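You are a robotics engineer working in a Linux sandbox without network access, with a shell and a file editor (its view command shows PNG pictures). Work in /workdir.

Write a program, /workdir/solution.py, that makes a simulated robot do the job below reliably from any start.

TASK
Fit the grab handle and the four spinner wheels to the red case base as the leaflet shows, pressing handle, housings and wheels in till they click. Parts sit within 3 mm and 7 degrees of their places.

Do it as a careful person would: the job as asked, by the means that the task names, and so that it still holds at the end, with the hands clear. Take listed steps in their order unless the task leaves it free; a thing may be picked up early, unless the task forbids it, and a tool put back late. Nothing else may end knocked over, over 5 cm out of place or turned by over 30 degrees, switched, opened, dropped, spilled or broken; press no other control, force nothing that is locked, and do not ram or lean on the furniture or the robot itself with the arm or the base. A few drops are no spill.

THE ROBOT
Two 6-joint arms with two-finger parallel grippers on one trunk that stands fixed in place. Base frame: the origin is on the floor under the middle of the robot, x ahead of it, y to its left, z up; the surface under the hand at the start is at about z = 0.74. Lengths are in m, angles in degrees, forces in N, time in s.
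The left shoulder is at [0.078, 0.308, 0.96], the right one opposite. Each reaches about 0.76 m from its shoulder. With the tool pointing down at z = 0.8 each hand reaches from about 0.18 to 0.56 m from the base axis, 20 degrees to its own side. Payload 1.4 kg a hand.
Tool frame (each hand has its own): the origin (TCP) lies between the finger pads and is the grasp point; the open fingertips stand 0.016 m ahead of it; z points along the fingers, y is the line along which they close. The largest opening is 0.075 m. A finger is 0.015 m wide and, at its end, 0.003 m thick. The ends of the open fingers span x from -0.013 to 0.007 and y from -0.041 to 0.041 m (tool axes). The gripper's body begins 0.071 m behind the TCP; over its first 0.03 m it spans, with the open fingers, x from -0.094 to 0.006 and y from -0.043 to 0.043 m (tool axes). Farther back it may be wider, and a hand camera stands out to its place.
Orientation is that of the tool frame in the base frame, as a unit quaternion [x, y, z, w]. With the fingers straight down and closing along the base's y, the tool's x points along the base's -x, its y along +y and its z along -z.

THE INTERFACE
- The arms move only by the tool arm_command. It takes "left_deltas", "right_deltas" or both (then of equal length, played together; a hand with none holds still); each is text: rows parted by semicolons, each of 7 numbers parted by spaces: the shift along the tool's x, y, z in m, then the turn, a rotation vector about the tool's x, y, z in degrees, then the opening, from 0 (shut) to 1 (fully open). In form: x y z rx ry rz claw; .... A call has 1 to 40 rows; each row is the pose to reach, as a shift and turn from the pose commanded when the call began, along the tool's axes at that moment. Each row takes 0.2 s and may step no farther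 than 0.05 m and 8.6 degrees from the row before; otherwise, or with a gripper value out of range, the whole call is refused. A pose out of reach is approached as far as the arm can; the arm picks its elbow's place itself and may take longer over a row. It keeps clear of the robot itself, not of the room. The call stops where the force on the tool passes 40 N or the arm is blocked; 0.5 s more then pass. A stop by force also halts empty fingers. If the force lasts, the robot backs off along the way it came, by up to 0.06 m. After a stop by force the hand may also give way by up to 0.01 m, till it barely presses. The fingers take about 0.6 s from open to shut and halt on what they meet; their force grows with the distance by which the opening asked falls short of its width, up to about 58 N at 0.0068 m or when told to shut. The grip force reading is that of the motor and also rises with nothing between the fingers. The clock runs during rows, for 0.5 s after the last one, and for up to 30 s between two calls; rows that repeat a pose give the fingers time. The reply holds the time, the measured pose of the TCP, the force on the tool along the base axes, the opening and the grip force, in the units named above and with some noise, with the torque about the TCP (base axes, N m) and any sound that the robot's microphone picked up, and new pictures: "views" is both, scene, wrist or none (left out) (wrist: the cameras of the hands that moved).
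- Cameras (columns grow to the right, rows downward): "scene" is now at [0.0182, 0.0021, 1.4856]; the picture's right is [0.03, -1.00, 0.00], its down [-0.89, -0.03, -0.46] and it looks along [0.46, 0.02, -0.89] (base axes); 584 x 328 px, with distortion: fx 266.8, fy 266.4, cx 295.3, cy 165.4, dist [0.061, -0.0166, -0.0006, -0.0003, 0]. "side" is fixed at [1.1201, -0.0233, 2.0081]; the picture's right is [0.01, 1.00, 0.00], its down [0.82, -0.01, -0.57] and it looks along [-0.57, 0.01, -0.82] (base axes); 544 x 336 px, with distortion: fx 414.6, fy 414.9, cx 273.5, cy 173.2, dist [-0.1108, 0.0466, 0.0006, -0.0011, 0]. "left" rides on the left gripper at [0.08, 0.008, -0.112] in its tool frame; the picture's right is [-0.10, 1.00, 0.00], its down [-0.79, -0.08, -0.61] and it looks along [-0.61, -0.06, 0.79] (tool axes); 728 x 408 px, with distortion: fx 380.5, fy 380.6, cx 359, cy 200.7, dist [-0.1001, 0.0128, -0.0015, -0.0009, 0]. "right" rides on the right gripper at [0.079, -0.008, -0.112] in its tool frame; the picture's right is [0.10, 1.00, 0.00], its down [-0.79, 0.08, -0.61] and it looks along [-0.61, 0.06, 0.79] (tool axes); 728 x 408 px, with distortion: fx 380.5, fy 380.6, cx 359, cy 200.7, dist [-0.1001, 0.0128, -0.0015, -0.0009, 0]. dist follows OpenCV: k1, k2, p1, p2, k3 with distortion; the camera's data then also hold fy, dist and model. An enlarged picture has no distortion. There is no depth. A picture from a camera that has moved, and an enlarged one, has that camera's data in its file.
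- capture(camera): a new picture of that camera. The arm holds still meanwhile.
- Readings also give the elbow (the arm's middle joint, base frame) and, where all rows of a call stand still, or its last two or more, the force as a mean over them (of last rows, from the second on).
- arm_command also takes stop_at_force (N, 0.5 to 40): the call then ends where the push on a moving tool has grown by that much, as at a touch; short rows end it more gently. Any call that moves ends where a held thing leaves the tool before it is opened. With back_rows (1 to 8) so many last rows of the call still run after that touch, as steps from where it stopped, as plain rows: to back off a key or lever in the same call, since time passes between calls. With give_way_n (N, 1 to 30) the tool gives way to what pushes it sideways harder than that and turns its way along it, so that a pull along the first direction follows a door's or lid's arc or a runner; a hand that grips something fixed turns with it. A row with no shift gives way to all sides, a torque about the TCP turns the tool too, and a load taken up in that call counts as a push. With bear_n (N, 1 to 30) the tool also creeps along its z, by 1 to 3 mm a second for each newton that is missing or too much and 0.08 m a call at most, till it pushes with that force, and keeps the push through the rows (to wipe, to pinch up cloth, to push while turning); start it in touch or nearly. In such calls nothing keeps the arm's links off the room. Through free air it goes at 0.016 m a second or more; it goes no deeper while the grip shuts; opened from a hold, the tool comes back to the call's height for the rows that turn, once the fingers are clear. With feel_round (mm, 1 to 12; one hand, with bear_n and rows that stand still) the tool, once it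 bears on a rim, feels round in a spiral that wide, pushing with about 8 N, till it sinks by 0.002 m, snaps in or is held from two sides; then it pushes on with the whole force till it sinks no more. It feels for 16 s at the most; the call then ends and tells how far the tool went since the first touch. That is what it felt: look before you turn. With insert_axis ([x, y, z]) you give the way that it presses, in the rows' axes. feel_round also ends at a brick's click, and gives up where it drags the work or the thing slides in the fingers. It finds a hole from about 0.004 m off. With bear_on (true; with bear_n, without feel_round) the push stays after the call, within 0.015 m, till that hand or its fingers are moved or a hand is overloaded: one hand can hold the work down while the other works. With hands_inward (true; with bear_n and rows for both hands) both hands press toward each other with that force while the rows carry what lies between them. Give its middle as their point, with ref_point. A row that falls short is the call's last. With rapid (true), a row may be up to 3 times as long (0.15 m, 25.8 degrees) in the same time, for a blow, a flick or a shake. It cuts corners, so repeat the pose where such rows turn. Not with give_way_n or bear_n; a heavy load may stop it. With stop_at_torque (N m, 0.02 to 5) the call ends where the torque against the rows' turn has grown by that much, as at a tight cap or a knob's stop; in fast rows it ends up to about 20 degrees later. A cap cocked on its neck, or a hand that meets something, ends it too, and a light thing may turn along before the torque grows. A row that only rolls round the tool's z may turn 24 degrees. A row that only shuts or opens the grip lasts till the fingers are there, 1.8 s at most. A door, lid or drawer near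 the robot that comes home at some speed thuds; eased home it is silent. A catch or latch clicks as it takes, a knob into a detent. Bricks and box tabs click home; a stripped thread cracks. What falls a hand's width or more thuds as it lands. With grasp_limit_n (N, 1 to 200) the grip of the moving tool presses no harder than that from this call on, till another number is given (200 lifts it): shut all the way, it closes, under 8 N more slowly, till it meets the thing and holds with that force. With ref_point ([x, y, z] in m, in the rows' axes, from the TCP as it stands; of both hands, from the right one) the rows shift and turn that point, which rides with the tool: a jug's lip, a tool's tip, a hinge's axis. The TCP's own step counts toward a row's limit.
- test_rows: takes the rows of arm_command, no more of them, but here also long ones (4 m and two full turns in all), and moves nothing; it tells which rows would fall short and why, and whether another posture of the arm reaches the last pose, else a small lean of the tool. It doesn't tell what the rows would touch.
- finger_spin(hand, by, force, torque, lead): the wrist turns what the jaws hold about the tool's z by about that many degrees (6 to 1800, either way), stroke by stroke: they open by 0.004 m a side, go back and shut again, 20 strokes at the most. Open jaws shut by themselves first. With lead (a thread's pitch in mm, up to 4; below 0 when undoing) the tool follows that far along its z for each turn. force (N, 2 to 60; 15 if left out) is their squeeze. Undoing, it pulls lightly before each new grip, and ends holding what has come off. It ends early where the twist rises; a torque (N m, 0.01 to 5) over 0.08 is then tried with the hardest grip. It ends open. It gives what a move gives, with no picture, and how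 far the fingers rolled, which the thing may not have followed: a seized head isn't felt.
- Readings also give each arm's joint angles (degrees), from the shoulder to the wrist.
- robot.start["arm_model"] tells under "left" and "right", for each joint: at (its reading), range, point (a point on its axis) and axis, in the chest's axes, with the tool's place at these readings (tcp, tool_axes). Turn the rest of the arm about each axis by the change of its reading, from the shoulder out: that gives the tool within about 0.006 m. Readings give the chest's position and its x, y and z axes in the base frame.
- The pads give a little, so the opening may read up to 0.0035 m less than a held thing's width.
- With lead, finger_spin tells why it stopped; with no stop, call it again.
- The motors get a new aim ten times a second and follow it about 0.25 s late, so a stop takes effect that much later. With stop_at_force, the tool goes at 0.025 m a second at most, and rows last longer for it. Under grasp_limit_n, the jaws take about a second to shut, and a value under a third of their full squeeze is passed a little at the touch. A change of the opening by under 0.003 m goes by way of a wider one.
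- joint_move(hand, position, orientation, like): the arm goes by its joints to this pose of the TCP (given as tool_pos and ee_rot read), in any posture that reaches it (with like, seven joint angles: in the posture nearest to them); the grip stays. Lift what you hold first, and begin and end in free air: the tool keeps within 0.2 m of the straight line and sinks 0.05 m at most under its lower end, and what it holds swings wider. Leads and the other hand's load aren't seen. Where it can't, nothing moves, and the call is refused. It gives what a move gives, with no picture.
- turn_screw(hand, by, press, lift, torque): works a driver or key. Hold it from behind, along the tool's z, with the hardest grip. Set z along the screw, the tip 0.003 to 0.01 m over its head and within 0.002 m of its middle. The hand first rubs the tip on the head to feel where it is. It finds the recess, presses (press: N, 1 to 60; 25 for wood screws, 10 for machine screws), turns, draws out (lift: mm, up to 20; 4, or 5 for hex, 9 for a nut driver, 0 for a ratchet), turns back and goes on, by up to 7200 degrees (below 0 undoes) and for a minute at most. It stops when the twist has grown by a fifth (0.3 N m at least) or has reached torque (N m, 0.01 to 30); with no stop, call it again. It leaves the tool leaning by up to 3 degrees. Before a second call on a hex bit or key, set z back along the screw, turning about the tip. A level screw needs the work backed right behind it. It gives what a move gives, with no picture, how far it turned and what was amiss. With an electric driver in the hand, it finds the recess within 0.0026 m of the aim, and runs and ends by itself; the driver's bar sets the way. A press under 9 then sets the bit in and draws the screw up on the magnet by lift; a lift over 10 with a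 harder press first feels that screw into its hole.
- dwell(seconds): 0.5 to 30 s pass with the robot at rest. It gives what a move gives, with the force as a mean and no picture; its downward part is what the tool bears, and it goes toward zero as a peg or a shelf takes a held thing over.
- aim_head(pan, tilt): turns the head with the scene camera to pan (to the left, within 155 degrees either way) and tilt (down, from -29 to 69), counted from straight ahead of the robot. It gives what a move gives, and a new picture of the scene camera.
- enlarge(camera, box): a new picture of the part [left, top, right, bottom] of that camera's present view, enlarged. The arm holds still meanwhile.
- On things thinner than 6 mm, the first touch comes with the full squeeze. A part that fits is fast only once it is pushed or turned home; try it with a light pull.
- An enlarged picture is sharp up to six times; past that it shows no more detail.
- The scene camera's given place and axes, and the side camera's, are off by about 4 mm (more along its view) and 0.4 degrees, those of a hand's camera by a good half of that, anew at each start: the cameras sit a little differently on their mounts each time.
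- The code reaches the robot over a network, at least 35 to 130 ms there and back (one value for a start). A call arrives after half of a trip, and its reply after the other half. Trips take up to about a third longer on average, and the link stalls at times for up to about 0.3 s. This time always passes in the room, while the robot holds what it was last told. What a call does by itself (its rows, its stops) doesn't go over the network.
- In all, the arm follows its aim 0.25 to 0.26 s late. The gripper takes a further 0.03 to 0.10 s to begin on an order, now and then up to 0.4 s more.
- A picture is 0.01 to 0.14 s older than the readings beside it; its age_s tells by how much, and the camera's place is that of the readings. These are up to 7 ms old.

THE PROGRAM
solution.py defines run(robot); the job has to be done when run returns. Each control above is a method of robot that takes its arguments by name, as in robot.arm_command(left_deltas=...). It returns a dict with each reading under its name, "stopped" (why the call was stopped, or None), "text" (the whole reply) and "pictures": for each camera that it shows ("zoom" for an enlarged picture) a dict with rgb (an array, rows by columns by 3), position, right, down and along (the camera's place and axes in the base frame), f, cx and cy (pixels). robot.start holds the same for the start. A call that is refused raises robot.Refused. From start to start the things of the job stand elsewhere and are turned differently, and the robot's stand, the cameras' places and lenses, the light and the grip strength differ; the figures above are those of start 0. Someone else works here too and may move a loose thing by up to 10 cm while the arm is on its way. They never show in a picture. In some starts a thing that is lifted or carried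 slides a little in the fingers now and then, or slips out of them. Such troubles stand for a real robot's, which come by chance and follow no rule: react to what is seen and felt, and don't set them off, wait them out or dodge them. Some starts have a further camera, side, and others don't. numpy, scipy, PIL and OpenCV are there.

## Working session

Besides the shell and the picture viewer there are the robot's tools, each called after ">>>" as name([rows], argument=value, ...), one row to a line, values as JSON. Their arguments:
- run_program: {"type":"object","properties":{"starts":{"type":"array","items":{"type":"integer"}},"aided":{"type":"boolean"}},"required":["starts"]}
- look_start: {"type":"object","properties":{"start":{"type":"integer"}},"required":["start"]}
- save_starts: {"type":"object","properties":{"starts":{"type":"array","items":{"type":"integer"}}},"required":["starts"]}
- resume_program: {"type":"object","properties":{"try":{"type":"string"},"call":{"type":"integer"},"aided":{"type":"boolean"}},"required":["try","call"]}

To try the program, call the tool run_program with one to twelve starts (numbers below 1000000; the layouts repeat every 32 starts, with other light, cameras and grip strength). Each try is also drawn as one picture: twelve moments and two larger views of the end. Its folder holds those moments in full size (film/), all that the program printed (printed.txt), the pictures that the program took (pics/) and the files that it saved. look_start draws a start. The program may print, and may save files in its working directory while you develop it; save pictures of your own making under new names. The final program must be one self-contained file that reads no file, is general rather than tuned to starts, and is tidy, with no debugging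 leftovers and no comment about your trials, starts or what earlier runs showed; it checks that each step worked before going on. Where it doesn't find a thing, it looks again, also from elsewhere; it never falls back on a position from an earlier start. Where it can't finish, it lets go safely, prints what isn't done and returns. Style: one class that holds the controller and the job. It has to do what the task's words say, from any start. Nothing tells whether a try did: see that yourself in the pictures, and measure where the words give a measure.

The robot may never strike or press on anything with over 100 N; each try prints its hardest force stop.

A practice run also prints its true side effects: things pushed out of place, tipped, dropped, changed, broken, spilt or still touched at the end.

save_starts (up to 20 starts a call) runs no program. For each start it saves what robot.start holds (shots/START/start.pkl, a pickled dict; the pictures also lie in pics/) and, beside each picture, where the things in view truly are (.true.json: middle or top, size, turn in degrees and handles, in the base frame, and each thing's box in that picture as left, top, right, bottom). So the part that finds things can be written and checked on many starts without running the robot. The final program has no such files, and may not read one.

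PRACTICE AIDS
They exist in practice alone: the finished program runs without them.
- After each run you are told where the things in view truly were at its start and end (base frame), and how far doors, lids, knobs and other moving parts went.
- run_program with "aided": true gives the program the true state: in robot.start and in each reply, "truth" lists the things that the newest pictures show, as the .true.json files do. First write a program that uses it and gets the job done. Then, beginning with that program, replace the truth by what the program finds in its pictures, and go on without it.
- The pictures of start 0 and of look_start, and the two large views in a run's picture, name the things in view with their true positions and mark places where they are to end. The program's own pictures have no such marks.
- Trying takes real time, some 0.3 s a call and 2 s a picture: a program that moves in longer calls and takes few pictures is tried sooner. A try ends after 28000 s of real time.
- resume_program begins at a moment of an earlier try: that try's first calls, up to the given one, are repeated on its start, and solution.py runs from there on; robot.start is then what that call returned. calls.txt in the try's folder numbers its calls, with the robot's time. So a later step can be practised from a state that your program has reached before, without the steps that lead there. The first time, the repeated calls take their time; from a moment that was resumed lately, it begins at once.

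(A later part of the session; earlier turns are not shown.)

View /workdir/runs/048_start139/film.png

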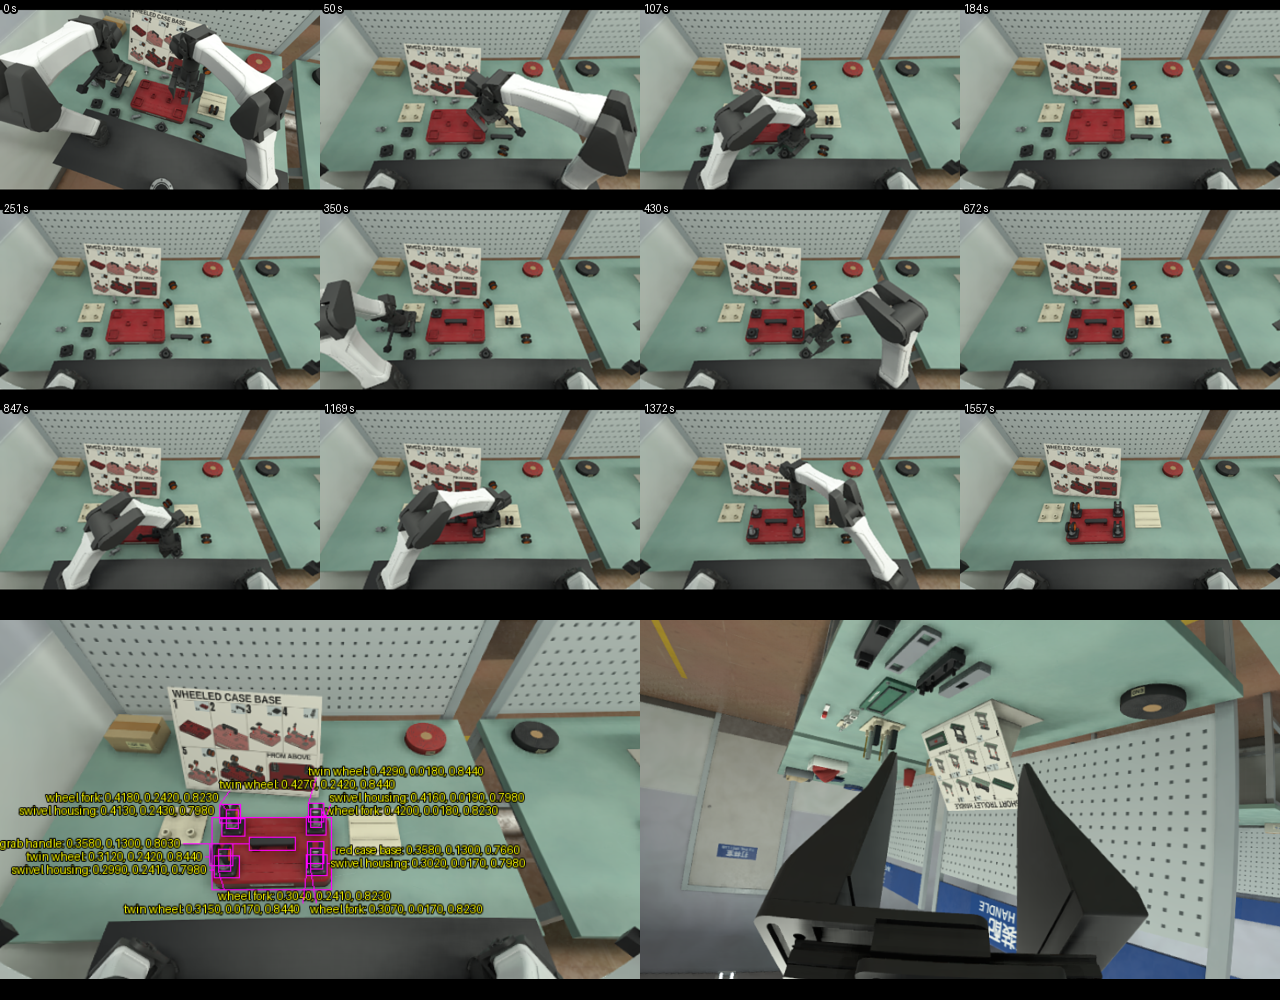

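>>> run_program(starts=[162,165,170,175,178,180,184,191])

```text
start 162: the program ran to its end; ended at 883 s after 652 calls; force stops 0; side effects: none; picture: runs/049_start162/film.png
truly, at the start (base frame, m): red case base middle [0.437, -0.068, 0.767], turned -92.0 degrees; wheel fork middle [0.504, 0.281, 0.754], turned 56.0 degrees; wheel fork middle [0.639, 0.206, 0.754], turned -178.0 degrees; wheel fork middle [0.558, 0.363, 0.754], turned -39.0 degrees; wheel fork middle [0.37, 0.17, 0.754], turned -34.0 degrees; swivel housing middle [0.384, 0.241, 0.754], turned 148.0 degrees; twin wheel middle [0.593, -0.413, 0.765], turned -19.0 degrees; swivel housing middle [0.269, 0.19, 0.754], turned -61.0 degrees; twin wheel middle [0.273, -0.486, 0.765], turned 130.0 degrees; swivel housing middle [0.447, 0.378, 0.754], turned -43.0 degrees; twin wheel middle [0.26, -0.308, 0.765], turned 90.0 degrees; swivel housing middle [0.282, 0.03, 0.754], turned 3.0 degrees; twin wheel middle [0.384, -0.266, 0.768], turned 140.0 degrees; grab handle middle [0.437, -0.521, 0.758], turned 52.0 degrees; wheel stand middle [0.475, -0.35, 0.745], turned -90.0 degrees; fork stand middle [0.5, 0.205, 0.752], turned -90.0 degrees
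truly, at the end (base frame, m): red case base middle [0.436, -0.068, 0.766], turned -92.0 degrees; wheel fork middle [0.381, -0.179, 0.823], turned -92.0 degrees; wheel fork middle [0.387, 0.045, 0.823], turned -93.0 degrees; wheel fork middle [0.494, -0.181, 0.823], turned -91.0 degrees; wheel fork middle [0.501, 0.042, 0.823], turned -92.0 degrees; swivel housing middle [0.497, 0.042, 0.798], turned 178.0 degrees; twin wheel middle [0.396, 0.045, 0.844], turned 88.0 degrees; swivel housing middle [0.383, 0.046, 0.798], turned -2.0 degrees; twin wheel middle [0.503, -0.182, 0.844], turned -91.0 degrees; swivel housing middle [0.376, -0.178, 0.798], turned -92.0 degrees; twin wheel middle [0.389, -0.179, 0.844], turned 88.0 degrees; swivel housing middle [0.49, -0.182, 0.798], turned -2.0 degrees; twin wheel middle [0.509, 0.042, 0.844], turned 88.0 degrees; grab handle middle [0.436, -0.068, 0.803], turned 88.0 degrees
Setback: the wheel fork slid in the fingers
All parts are fitted.

start 165: the program ran to its end; ended at 947 s after 714 calls; force stops 0; side effects: none; picture: runs/049_start165/film.png
truly, at the start (base frame, m): red case base middle [0.355, -0.07, 0.767], turned -90.0 degrees; wheel fork middle [0.55, 0.142, 0.754], turned 156.0 degrees; wheel fork middle [0.568, 0.269, 0.754], turned 89.0 degrees; wheel fork middle [0.203, 0.207, 0.754], turned 15.0 degrees; wheel fork middle [0.24, 0.112, 0.754], turned -110.0 degrees; swivel housing middle [0.493, 0.339, 0.754], turned 107.0 degrees; twin wheel middle [0.425, -0.481, 0.765], turned 141.0 degrees; swivel housing middle [0.244, 0.284, 0.754], turned -152.0 degrees; twin wheel middle [0.518, -0.201, 0.765], turned 85.0 degrees; swivel housing middle [0.296, 0.134, 0.754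], turned -97.0 degrees; twin wheel middle [0.609, -0.384, 0.765], turned 126.0 degrees; swivel housing middle [0.358, 0.377, 0.754], turned 132.0 degrees; twin wheel middle [0.585, -0.458, 0.765], turned -8.0 degrees; grab handle middle [0.267, -0.321, 0.758], turned -94.0 degrees; wheel stand middle [0.425, -0.35, 0.745], turned -90.0 degrees; fork stand middle [0.45, 0.205, 0.752], turned -90.0 degrees
truly, at the end (base frame, m): red case base middle [0.353, -0.068, 0.766], turned -90.0 degrees; wheel fork middle [0.3, -0.18, 0.823], turned -91.0 degrees; wheel fork middle [0.415, 0.043, 0.823], turned -90.0 degrees; wheel fork middle [0.415, -0.18, 0.823], turned -90.0 degrees; wheel fork middle [0.301, 0.044, 0.823], turned -92.0 degrees; swivel housing middle [0.296, -0.18, 0.798], turned 0.0 degrees; twin wheel middle [0.423, -0.18, 0.844], turned -90.0 degrees; swivel housing middle [0.297, 0.044, 0.798], turned 180.0 degrees; twin wheel middle [0.31, 0.044, 0.844], turned 90.0 degrees; swivel housing middle [0.411, 0.044, 0.798], turned 180.0 degrees; twin wheel middle [0.423, 0.043, 0.844], turned 91.0 degrees; swivel housing middle [0.41, -0.18, 0.798], turned 90.0 degrees; twin wheel middle [0.309, -0.18, 0.844], turned 90.0 degrees; grab handle middle [0.353, -0.068, 0.803], turned -90.0 degrees; wheel stand middle [0.425, -0.35, 0.745], turned -90.0 degrees
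All parts are fitted.

start 170: the program ran to its end; ended at 1020 s after 831 calls; force stops 0; side effects: none; picture: runs/049_start170/film.png
truly, at the start (base frame, m): red case base middle [0.538, 0.09, 0.767], turned -92.0 degrees; wheel fork middle [0.386, 0.342, 0.754], turned 84.0 degrees; wheel fork middle [0.437, 0.354, 0.753], turned 155.0 degrees; wheel fork middle [0.365, 0.268, 0.754], turned 50.0 degrees; wheel fork middle [0.537, 0.42, 0.756], turned 8.0 degrees; swivel housing middle [0.379, 0.095, 0.754], turned 172.0 degrees; twin wheel middle [0.614, -0.31, 0.765], turned -171.0 degrees; swivel housing middle [0.416, 0.509, 0.754], turned 137.0 degrees; twin wheel middle [0.593, -0.364, 0.765], turned 116.0 degrees; swivel housing middle [0.657, 0.499, 0.754], turned 107.0 degrees; twin wheel middle [0.425, -0.176, 0.765], turned 8.0 degrees; swivel housing middle [0.53, 0.54, 0.754], turned 86.0 degrees; twin wheel middle [0.391, -0.074, 0.765], turned -158.0 degrees; grab handle middle [0.432, -0.28, 0.758], turned -104.0 degrees; fork stand middle [0.548, 0.345, 0.752], turned -96.0 degrees; wheel stand middle [0.576, -0.203, 0.745], turned -87.0 degrees
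truly, at the end (base frame, m): red case base middle [0.534, 0.089, 0.766], turned -93.0 degrees; wheel fork middle [0.487, 0.203, 0.823], turned -90.0 degrees; wheel fork middle [0.589, -0.026, 0.823], turned -91.0 degrees; wheel fork middle [0.476, -0.02, 0.823], turned -93.0 degrees; wheel fork middle [0.601, 0.197, 0.823], turned -92.0 degrees; swivel housing middle [0.597, 0.198, 0.798], turned 177.0 degrees; twin wheel middle [0.61, 0.197, 0.844], turned -92.0 degrees; swivel housing middle [0.483, 0.204, 0.798], turned 87.0 degrees; twin wheel middle [0.496, 0.203, 0.844], turned -90.0 degrees; swivel housing middle [0.585, -0.026, 0.798], turned 87.0 degrees; twin wheel middle [0.484, -0.021, 0.844], turned 87.0 degrees; swivel housing middle [0.471, -0.02, 0.798], turned 87.0 degrees; twin wheel middle [0.598, -0.027, 0.844], turned -91.0 degrees; grab handle middle [0.534, 0.089, 0.803], turned 87.0 degrees
Setback: the right arm stopped: stopped in row 7 (right hand): the arm was blocked; the commanded pose is now the measured one
Setback: the swivel housing isn't where it was
All parts are fitted.

start 175: the program ran to its end; ended at 1029 s after 796 calls; force stops 0; side effects: none; picture: runs/049_start175/film.png
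truly, at the start (base frame, m): red case base middle [0.359, 0.013, 0.767], turned 8.0 degrees; wheel fork middle [0.581, 0.457, 0.754], turned -22.0 degrees; wheel fork middle [0.406, 0.47, 0.754], turned -85.0 degrees; wheel fork middle [0.188, 0.487, 0.754], turned 21.0 degrees; wheel fork middle [0.347, 0.363, 0.754], turned -105.0 degrees; swivel housing middle [0.21, 0.215, 0.754], turned 89.0 degrees; twin wheel middle [0.236, -0.184, 0.765], turned 173.0 degrees; swivel housing middle [0.26, 0.289, 0.754], turned 170.0 degrees; twin wheel middle [0.225, -0.332, 0.765], turned -135.0 degrees; swivel housing middle [0.351, 0.183, 0.754], turned -8.0 degrees; twin wheel middle [0.296, -0.12, 0.765], turned 21.0 degrees; swivel housing middle [0.627, 0.351, 0.754], turned -53.0 degrees; twin wheel middle [0.605, -0.211, 0.765], turned -107.0 degrees; grab handle middle [0.459, -0.378, 0.758], turned -138.0 degrees; fork stand middle [0.45, 0.305, 0.752], turned -90.0 degrees; wheel stand middle [0.413, -0.216, 0.745], turned -80.0 degrees
truly, at the end (base frame, m): red case base middle [0.355, 0.016, 0.766], turned 9.0 degrees; wheel fork middle [0.235, 0.06, 0.823], turned 9.0 degrees; wheel fork middle [0.457, 0.093, 0.823], turned 8.0 degrees; wheel fork middle [0.252, -0.053, 0.823], turned 9.0 degrees; wheel fork middle [0.474, -0.019, 0.823], turned 9.0 degrees; swivel housing middle [0.236, 0.056, 0.798], turned 99.0 degrees; twin wheel middle [0.472, -0.011, 0.844], turned -171.0 degrees; swivel housing middle [0.253, -0.057, 0.798], turned 9.0 degrees; twin wheel middle [0.234, 0.068, 0.844], turned 9.0 degrees; swivel housing middle [0.457, 0.089, 0.798], turned 9.0 degrees; twin wheel middle [0.455, 0.102, 0.844], turned -172.0 degrees; swivel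 housing middle [0.474, -0.024, 0.798], turned 9.0 degrees; twin wheel middle [0.251, -0.044, 0.844], turned 9.0 degrees; grab handle middle [0.355, 0.016, 0.803], turned -172.0 degrees
Setback: the left arm stopped: stopped in row 5 (left hand): the held thing left the tool; the commanded pose is now the measured one
Setback: missed the wheel fork
Setback: the left arm stopped: stopped in row 22 (left hand): the held thing left the tool; the commanded pose is now the measured one
All parts are fitted.

start 178: the program ran to its end; ended at 1042 s after 809 calls; force stops 0; side effects: none; picture: runs/049_start178/film.png
truly, at the start (base frame, m): red case base middle [0.497, 0.111, 0.767], turned -176.0 degrees; wheel fork middle [0.58, 0.504, 0.754], turned -162.0 degrees; wheel fork middle [0.579, 0.294, 0.754], turned -65.0 degrees; wheel fork middle [0.35, 0.324, 0.753], turned 158.0 degrees; wheel fork middle [0.329, 0.264, 0.754], turned 176.0 degrees; swivel housing middle [0.462, 0.285, 0.754], turned 89.0 degrees; twin wheel middle [0.73, -0.128, 0.765], turned -36.0 degrees; swivel housing middle [0.365, 0.374, 0.754], turned -100.0 degrees; twin wheel middle [0.641, -0.325, 0.765], turned 71.0 degrees; swivel housing middle [0.472, 0.406, 0.754], turned -64.0 degrees; twin wheel middle [0.454, -0.194, 0.765], turned 110.0 degrees; swivel housing middle [0.504, 0.535, 0.754], turned -180.0 degrees; twin wheel middle [0.734, -0.252, 0.765], turned -123.0 degrees; grab handle middle [0.378, -0.079, 0.758], turned 125.0 degrees; wheel stand middle [0.575, -0.15, 0.745], turned -90.0 degrees; fork stand middle [0.6, 0.405, 0.752], turned -90.0 degrees
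truly, at the end (base frame, m): red case base middle [0.491, 0.112, 0.766], turned -176.0 degrees; wheel fork middle [0.376, 0.157, 0.823], turned -177.0 degrees; wheel fork middle [0.384, 0.043, 0.823], turned -176.0 degrees; wheel fork middle [0.607, 0.057, 0.823], turned -179.0 degrees; wheel fork middle [0.599, 0.171, 0.823], turned -178.0 degrees; swivel housing middle [0.6, 0.176, 0.798], turned 94.0 degrees; twin wheel middle [0.376, 0.149, 0.844], turned 3.0 degrees; swivel housing middle [0.376, 0.162, 0.798], turned 94.0 degrees; twin wheel middle [0.384, 0.035, 0.844], turned -177.0 degrees; swivel housing middle [0.383, 0.048, 0.798], turned 4.0 degrees; twin wheel middle [0.6, 0.163, 0.844], turned -178.0 degrees; swivel housing middle [0.607, 0.062, 0.798], turned 93.0 degrees; twin wheel middle [0.607, 0.049, 0.844], turned -177.0 degrees; grab handle middle [0.491, 0.112, 0.803], turned -177.0 degrees
Setback: can't get at the twin wheel
Setback: the twin wheel isn't where it was
All parts are fitted.

start 180: the program ran to its end; ended at 1047 s after 747 calls; force stops 0; side effects: none; picture: runs/049_start180/film.png
truly, at the start (base frame, m): red case base middle [0.359, 0.021, 0.767], turned -88.0 degrees; wheel fork middle [0.427, 0.213, 0.754], turned -123.0 degrees; wheel fork middle [0.571, 0.357, 0.754], turned 44.0 degrees; wheel fork middle [0.531, 0.109, 0.754], turned -123.0 degrees; wheel fork middle [0.225, 0.056, 0.754], turned -140.0 degrees; swivel housing middle [0.41, 0.456, 0.754], turned 117.0 degrees; twin wheel middle [0.637, -0.204, 0.765], turned -129.0 degrees; swivel housing middle [0.247, 0.265, 0.754], turned -178.0 degrees; twin wheel middle [0.539, -0.39, 0.765], turned -60.0 degrees; swivel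 housing middle [0.331, 0.282, 0.754], turned -60.0 degrees; twin wheel middle [0.42, -0.411, 0.765], turned 162.0 degrees; swivel housing middle [0.303, 0.455, 0.754], turned 49.0 degrees; twin wheel middle [0.209, -0.089, 0.765], turned 67.0 degrees; grab handle middle [0.274, -0.343, 0.758], turned -3.0 degrees; wheel stand middle [0.425, -0.25, 0.745], turned -90.0 degrees; fork stand middle [0.46, 0.306, 0.752], turned -83.0 degrees
truly, at the end (base frame, m): red case base middle [0.361, 0.023, 0.766], turned -88.0 degrees; wheel fork middle [0.426, -0.087, 0.823], turned -89.0 degrees; wheel fork middle [0.419, 0.136, 0.823], turned -88.0 degrees; wheel fork middle [0.312, -0.091, 0.823], turned -88.0 degrees; wheel fork middle [0.305, 0.133, 0.823], turned -89.0 degrees; swivel housing middle [0.308, -0.091, 0.798], turned 2.0 degrees; twin wheel middle [0.321, -0.091, 0.844], turned -88.0 degrees; swivel housing middle [0.422, -0.088, 0.798], turned -178.0 degrees; twin wheel middle [0.434, -0.087, 0.844], turned -89.0 degrees; swivel housing middle [0.414, 0.136, 0.798], turned 2.0 degrees; twin wheel middle [0.427, 0.136, 0.844], turned 92.0 degrees; swivel housing middle [0.301, 0.133, 0.798], turned -88.0 degrees; twin wheel middle [0.313, 0.133, 0.844], turned 91.0 degrees; grab handle middle [0.361, 0.023, 0.803], turned 92.0 degrees
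Setback: can't get at the wheel fork
All parts are fitted.

start 184: the program ran to its end; ended at 1255 s after 880 calls; force stops 0; side effects: none; picture: runs/049_start184/film.png
truly, at the start (base frame, m): red case base middle [0.41, 0.006, 0.767], turned 9.0 degrees; wheel fork middle [0.461, 0.306, 0.754], turned -57.0 degrees; wheel fork middle [0.608, 0.211, 0.754], turned -178.0 degrees; wheel fork middle [0.637, 0.311, 0.754], turned -166.0 degrees; wheel fork middle [0.468, 0.143, 0.754], turned 99.0 degrees; swivel housing middle [0.32, 0.436, 0.754], turned -55.0 degrees; twin wheel middle [0.391, -0.441, 0.765], turned -140.0 degrees; swivel housing middle [0.257, 0.18, 0.754], turned -83.0 degrees; twin wheel middle [0.411, -0.154, 0.765], turned 87.0 degrees; swivel housing middle [0.364, 0.212, 0.754], turned -107.0 degrees; twin wheel middle [0.328, -0.201, 0.765], turned -25.0 degrees; swivel housing middle [0.46, 0.403, 0.754], turned 28.0 degrees; twin wheel middle [0.633, -0.35, 0.765], turned 144.0 degrees; grab handle middle [0.296, -0.315, 0.758], turned 36.0 degrees; fork stand middle [0.485, 0.228, 0.752], turned -92.0 degrees; wheel stand middle [0.475, -0.3, 0.745], turned -90.0 degrees
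truly, at the end (base frame, m): red case base middle [0.409, 0.018, 0.766], turned 11.0 degrees; wheel fork middle [0.507, 0.099, 0.823], turned 12.0 degrees; wheel fork middle [0.529, -0.013, 0.823], turned 10.0 degrees; wheel fork middle [0.309, -0.055, 0.823], turned 10.0 degrees; wheel fork middle [0.287, 0.057, 0.823], turned 11.0 degrees; swivel housing middle [0.309, -0.059, 0.798], turned -169.0 degrees; twin wheel middle [0.307, -0.047, 0.844], turned 11.0 degrees; swivel housing middle [0.508, 0.095, 0.798], turned 11.0 degrees; twin wheel middle [0.505, 0.107, 0.844], turned 11.0 degrees; swivel housing middle [0.529, -0.017, 0.798], turned -170.0 degrees; twin wheel middle [0.527, -0.005, 0.844], turned -170.0 degrees; swivel housing middle [0.288, 0.053, 0.798], turned -79.0 degrees; twin wheel middle [0.286, 0.066, 0.844], turned -169.0 degrees; grab handle middle [0.409, 0.018, 0.803], turned 11.0 degrees
Setback: the grab handle isn't where it was
Setback: can't get at the wheel fork
Setback: the left arm stopped: stopped in row 14 (left hand): the held thing left the tool; the commanded pose is now the measured one
Setback: can't get at the wheel fork
Setback: no room to grip the wheel fork
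Setback: missed the wheel fork
All parts are fitted.

start 191: the program ran to its end; ended at 819 s after 625 calls; force stops 0; side effects: none; picture: runs/049_start191/film.png
truly, at the start (base frame, m): red case base middle [0.389, -0.017, 0.767], turned -91.0 degrees; wheel fork middle [0.449, 0.364, 0.754], turned 146.0 degrees; wheel fork middle [0.459, 0.198, 0.775], turned -32.0 degrees; wheel fork middle [0.411, 0.405, 0.754], turned -59.0 degrees; wheel fork middle [0.597, 0.332, 0.753], turned 91.0 degrees; swivel housing middle [0.287, 0.217, 0.754], turned 109.0 degrees; twin wheel middle [0.431, -0.279, 0.771], turned -177.0 degrees; swivel housing middle [0.286, 0.371, 0.754], turned -35.0 degrees; twin wheel middle [0.325, -0.224, 0.765], turned 122.0 degrees; swivel housing middle [0.375, 0.206, 0.754], turned -91.0 degrees; twin wheel middle [0.533, -0.431, 0.765], turned -34.0 degrees; swivel housing middle [0.634, 0.304, 0.754], turned -48.0 degrees; twin wheel middle [0.445, -0.425, 0.765], turned -161.0 degrees; grab handle middle [0.332, -0.373, 0.758], turned 72.0 degrees; wheel stand middle [0.493, -0.288, 0.745], turned -94.0 degrees; fork stand middle [0.494, 0.254, 0.752], turned -77.0 degrees
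truly, at the end (base frame, m): red case base middle [0.389, -0.017, 0.766], turned -91.0 degrees; wheel fork middle [0.338, 0.096, 0.823], turned -91.0 degrees; wheel fork middle [0.452, 0.095, 0.823], turned -89.0 degrees; wheel fork middle [0.449, -0.13, 0.823], turned -91.0 degrees; wheel fork middle [0.335, -0.128, 0.823], turned -91.0 degrees; swivel housing middle [0.447, 0.094, 0.798], turned 89.0 degrees; twin wheel middle [0.343, -0.129, 0.844], turned 89.0 degrees; swivel housing middle [0.333, 0.096, 0.798], turned 179.0 degrees; twin wheel middle [0.347, 0.095, 0.844], turned -91.0 degrees; swivel housing middle [0.33, -0.128, 0.798], turned -91.0 degrees; twin wheel middle [0.461, 0.095, 0.844], turned 90.0 degrees; swivel housing middle [0.444, -0.13, 0.798], turned -91.0 degrees; twin wheel middle [0.457, -0.13, 0.844], turned -91.0 degrees; grab handle middle [0.389, -0.017, 0.803], turned 89.0 degrees
Setback: the twin wheel isn't where it was
All parts are fitted.
```

```bash
cd /workdir && cmp solution.py dev/final_048.py && echo same && ls runs/049_start175 && ls runs/049_start175/film | head -20 && cat runs/049_start175/printed.txt && grep -n "held thing\|thud" runs/04[89]_start*/calls.txt | head -20
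```

```text
same
calls.txt
film
film.png
pics
printed.txt
solution.py
00_0s.png
01_53s.png
02_90s.png
03_122s.png
04_173s.png
05_242s.png
06_343s.png
07_472s.png
08_655s.png
09_770s.png
10_900s.png
11_1029s.png
Setback: the left arm stopped: stopped in row 5 (left hand): the held thing left the tool; the commanded pose is now the measured one
Setback: missed the wheel fork
Setback: the left arm stopped: stopped in row 22 (left hand): the held thing left the tool; the commanded pose is now the measured one
All parts are fitted.
```

View /workdir/runs/049_start175/film.png

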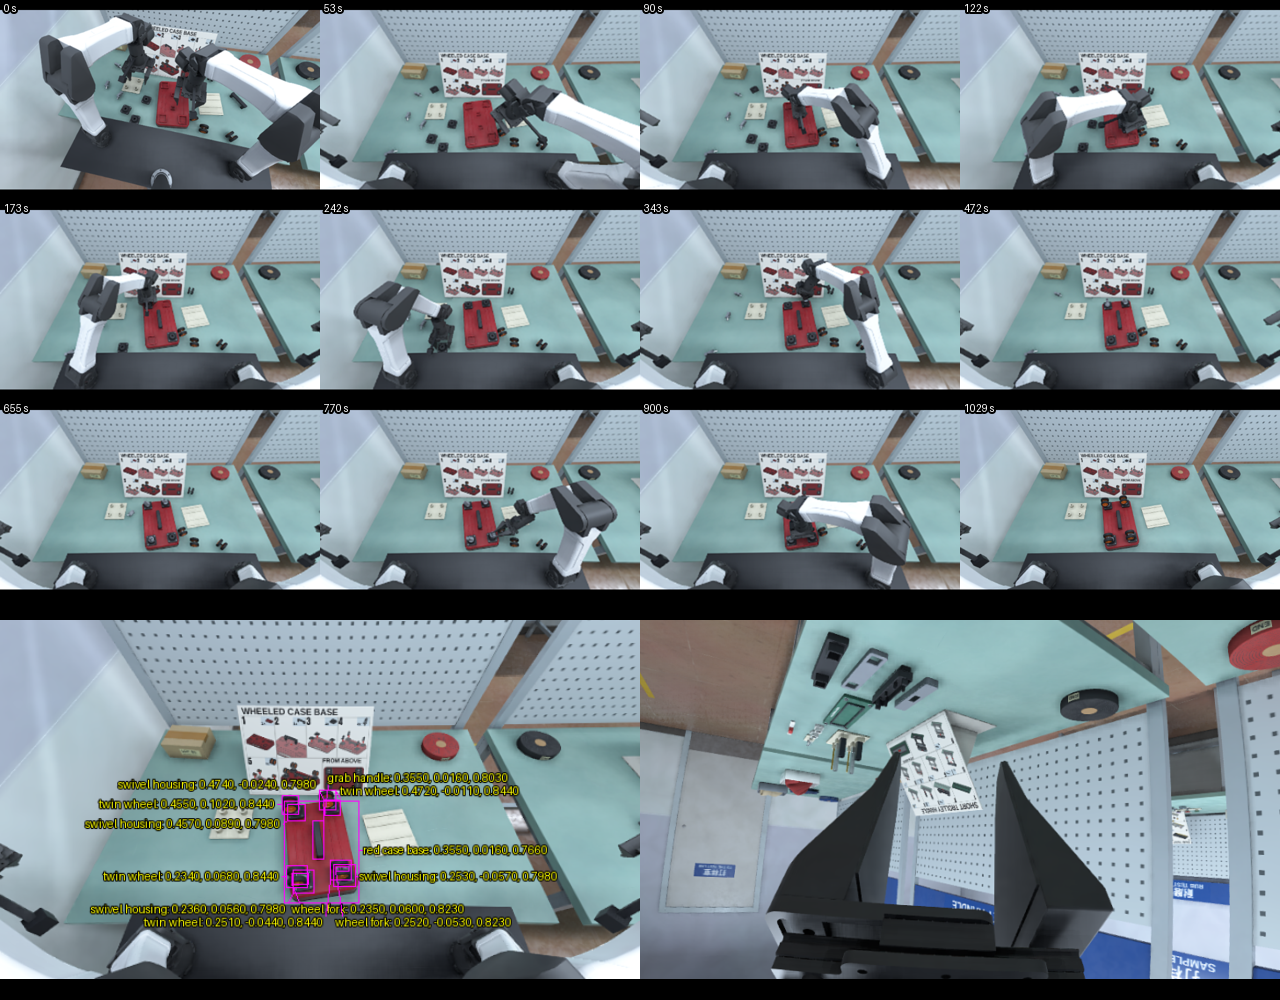

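View /workdir/runs/049_start184/film.png

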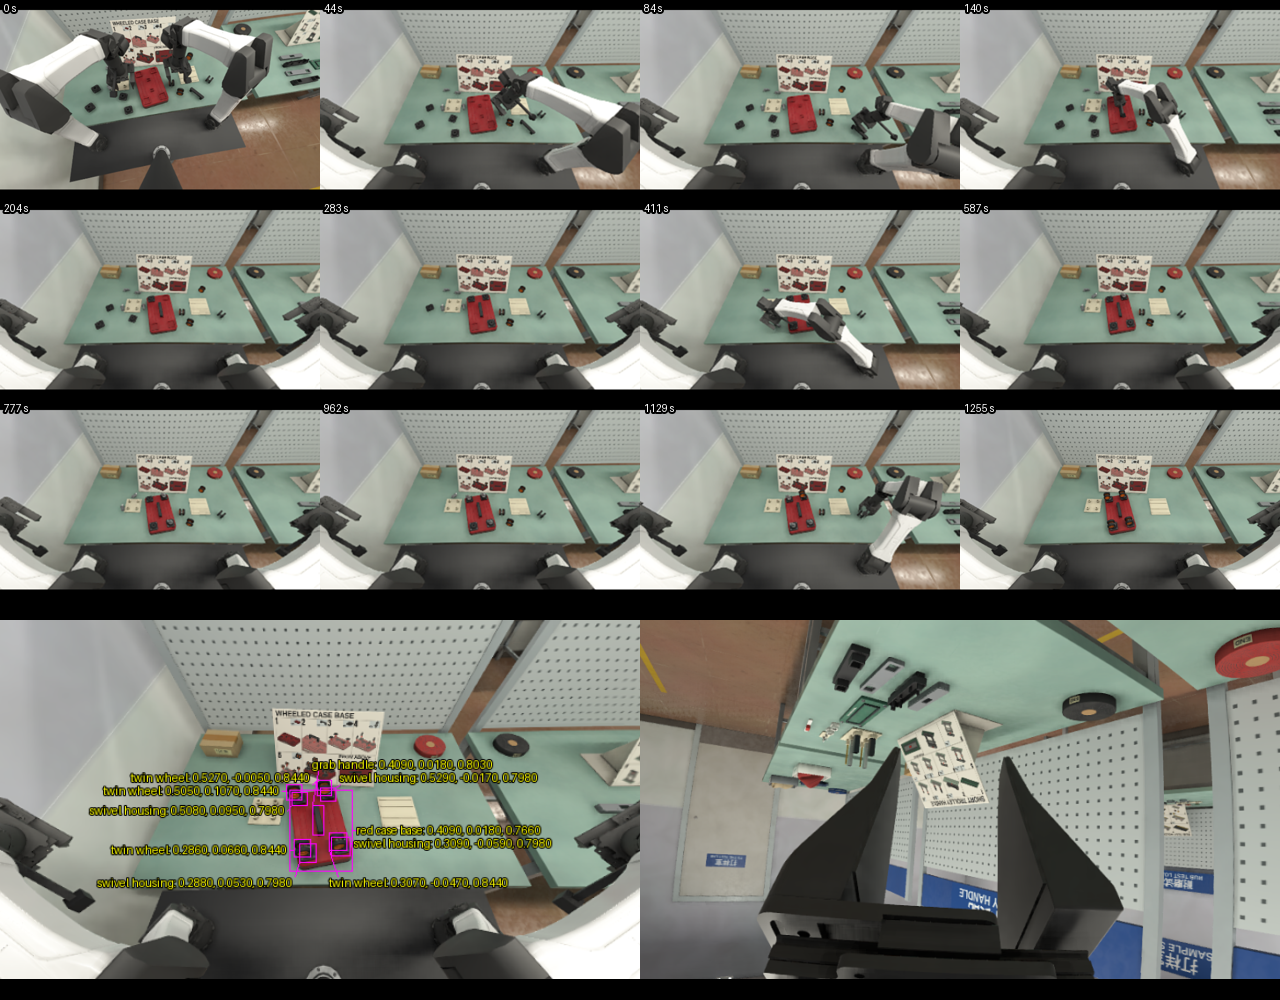

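```bash
cd /workdir && cat > /tmp/check.py <<'EOF'
import numpy as np
# base x y yaw | handle | housings | forks | wheels   (mm, degrees; as reported at the end of each try)
D = {
148:"356 24 -88|356 24 92|302 -90 2,409 137 -88,416 -87 -89,295 134 91|300 134 -87,414 137 -88,306 -90 -89,420 -87 -89|314 -90 -89,422 137 -88,428 -87 91,308 134 93",
139:"358 130 -89|358 130 -89|416 19 -179,413 243 -180,302 17 -179,299 241 -89|420 18 -90,418 242 -91,304 241 -89,307 17 -91|312 242 -89,315 17 -89,427 242 -90,429 18 -90",
136:"405 21 -89|405 21 -89|460 134 -179,346 133 91,349 -91 1,463 -90 0|351 133 -90,353 -91 -89,465 134 -93,467 -90 -90|359 133 90,473 133 88,476 -90 -89,361 -91 90",
129:"453 80 -90|453 80 -90|509 -32 0,395 -31 180,511 192 0,397 193 -90|401 192 -90,515 192 -91,514 -32 -90,400 -32 -90|409 192 -90,408 -32 -90,523 192 89,522 -32 -90",
141:"417 -4 -84|417 -4 96|485 -110 -84,372 -121 6,348 101 -84,462 113 96|376 -121 -84,489 -109 -84,353 102 -85,467 113 -85|475 114 -84,385 -120 -84,362 102 -83,498 -108 -83",
150:"355 163 -1|355 163 179|466 105 0,244 222 -91,468 219 -91,242 108 89|466 109 -1,243 112 -1,243 226 0,467 224 0|467 232 180,243 235 -1,466 118 179,243 120 -1",
155:"395 123 -88|395 123 -87|447 238 -87,343 9 -178,333 233 3,456 14 -177|347 9 -89,461 14 -88,338 233 -89,451 238 -88|346 233 92,356 9 -89,460 239 -88,470 15 92",
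158:"455 81 -90|455 81 90|513 193 -90,399 193 0,512 -31 180,398 -31 90|402 -31 -90,403 193 -90,517 192 -90,516 -31 -89|412 193 90,411 -31 90,526 192 90,525 -31 -90",
162:"436 -68 -92|436 -68 88|497 42 178,383 46 -2,376 -178 -92,490 -182 -2|381 -179 -92,387 45 -93,494 -181 -91,501 42 -92|396 45 88,503 -182 -91,389 -179 88,509 42 88",
165:"353 -68 -90|353 -68 -90|296 -180 0,297 44 180,411 44 180,410 -180 90|300 -180 -91,415 43 -90,415 -180 -90,301 44 -92|423 -180 -90,310 44 90,423 43 91,309 -180 90",
170:"534 89 -93|534 89 87|597 198 177,483 204 87,585 -26 87,471 -20 87|487 203 -90,589 -26 -91,476 -20 -93,601 197 -92|610 197 -92,496 203 -90,484 -21 87,598 -27 -91",
175:"355 16 9|355 16 -172|236 56 99,253 -57 9,457 89 9,474 -24 9|235 60 9,457 93 8,252 -53 9,474 -19 9|472 -11 -171,234 68 9,455 102 -172,251 -44 9",
178:"491 112 -176|491 112 -177|600 176 94,376 162 94,383 48 4,607 62 93|376 157 -177,384 43 -176,607 57 -179,599 171 -178|376 149 3,384 35 -177,600 163 -178,607 49 -177",
180:"361 23 -88|361 23 92|308 -91 2,422 -88 -178,414 136 2,301 133 -88|426 -87 -89,419 136 -88,312 -91 -88,305 133 -89|321 -91 -88,434 -87 -89,427 136 92,313 133 91",
184:"409 18 11|409 18 11|309 -59 -169,508 95 11,529 -17 -170,288 53 -79|507 99 12,529 -13 10,309 -55 10,287 57 11|307 -47 11,505 107 11,527 -5 -170,286 66 -169",
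191:"389 -17 -91|389 -17 89|447 94 89,333 96 179,330 -128 -91,444 -130 -91|338 96 -91,452 95 -89,449 -130 -91,335 -128 -91|343 -129 89,347 95 -91,461 95 90,457 -130 -91",
}
seats = np.array([[a, b] for a in (-112, 112) for b in (-57, 57)], float)
for k, text in D.items():
    groups = [np.array([[float(v) for v in p.split()] for p in g.split(',')]) for g in text.split('|')]
    x, y, yaw = groups[0][0]; c, s = np.cos(np.radians(yaw)), np.sin(np.radians(yaw))
    far = turn = 0
    for g, places, period in zip(groups[1:], (np.zeros((1, 2)), seats, seats + [0, 4.4], seats + [0, 12.7]), (180, 90, 360, 180)):
        local = (g[:, :2] - [x, y]) @ np.array([[c, -s], [s, c]])
        d = np.linalg.norm(local[:, None] - places[None], axis=2)
        assert len(set(d.argmin(1))) == len(g)
        far = max(far, d.min(1).max())
        turn = max(turn, np.abs((g[:, 2] - yaw + period / 2) % period - period / 2).max())
    print(k, "worst offset %.1f mm, worst turn %.0f deg" % (far, turn))
EOF
python3 /tmp/check.py; echo; grep -n "^class \|^def run\|^import\|^from" solution.py; echo; grep -n -i "trial\|debug\|start [0-9]\|run [0-9]\|todo\|truth\|pickle\|imwrite\|open(" solution.py; grep -n "print(" solution.py; cmp solution.py runs/049_start191/solution.py && echo "tested file is the delivered file"
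```

```text
148 worst offset 2.2 mm, worst turn 1 deg
139 worst offset 1.7 mm, worst turn 2 deg
136 worst offset 1.8 mm, worst turn 4 deg
129 worst offset 1.4 mm, worst turn 1 deg
141 worst offset 1.1 mm, worst turn 1 deg
150 worst offset 1.9 mm, worst turn 1 deg
155 worst offset 2.1 mm, worst turn 1 deg
158 worst offset 1.6 mm, worst turn 1 deg
162 worst offset 1.7 mm, worst turn 1 deg
165 worst offset 1.3 mm, worst turn 2 deg
170 worst offset 0.7 mm, worst turn 3 deg
175 worst offset 1.5 mm, worst turn 1 deg
178 worst offset 1.6 mm, worst turn 3 deg
180 worst offset 1.4 mm, worst turn 1 deg
184 worst offset 1.0 mm, worst turn 1 deg
191 worst offset 1.3 mm, worst turn 2 deg

9:from contextlib import suppress
10:from functools import partial
11:from itertools import product
12:from types import SimpleNamespace as Record
14:import cv2
15:import numpy as np
16:from numpy.linalg import inv, norm
17:from scipy.ndimage import gaussian_filter1d
18:from scipy.spatial.transform import Rotation
1158:class Assembler:
2153:def run(robot):

533:    """Draws each trial twist onto the edges; gives the best one, its information and its support."""
2129:                print('Setback:', trouble)
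2150:        print('Not fitted: ' + ', '.join(undone) if undone else 'All parts are fitted.')
tested file is the delivered file
```

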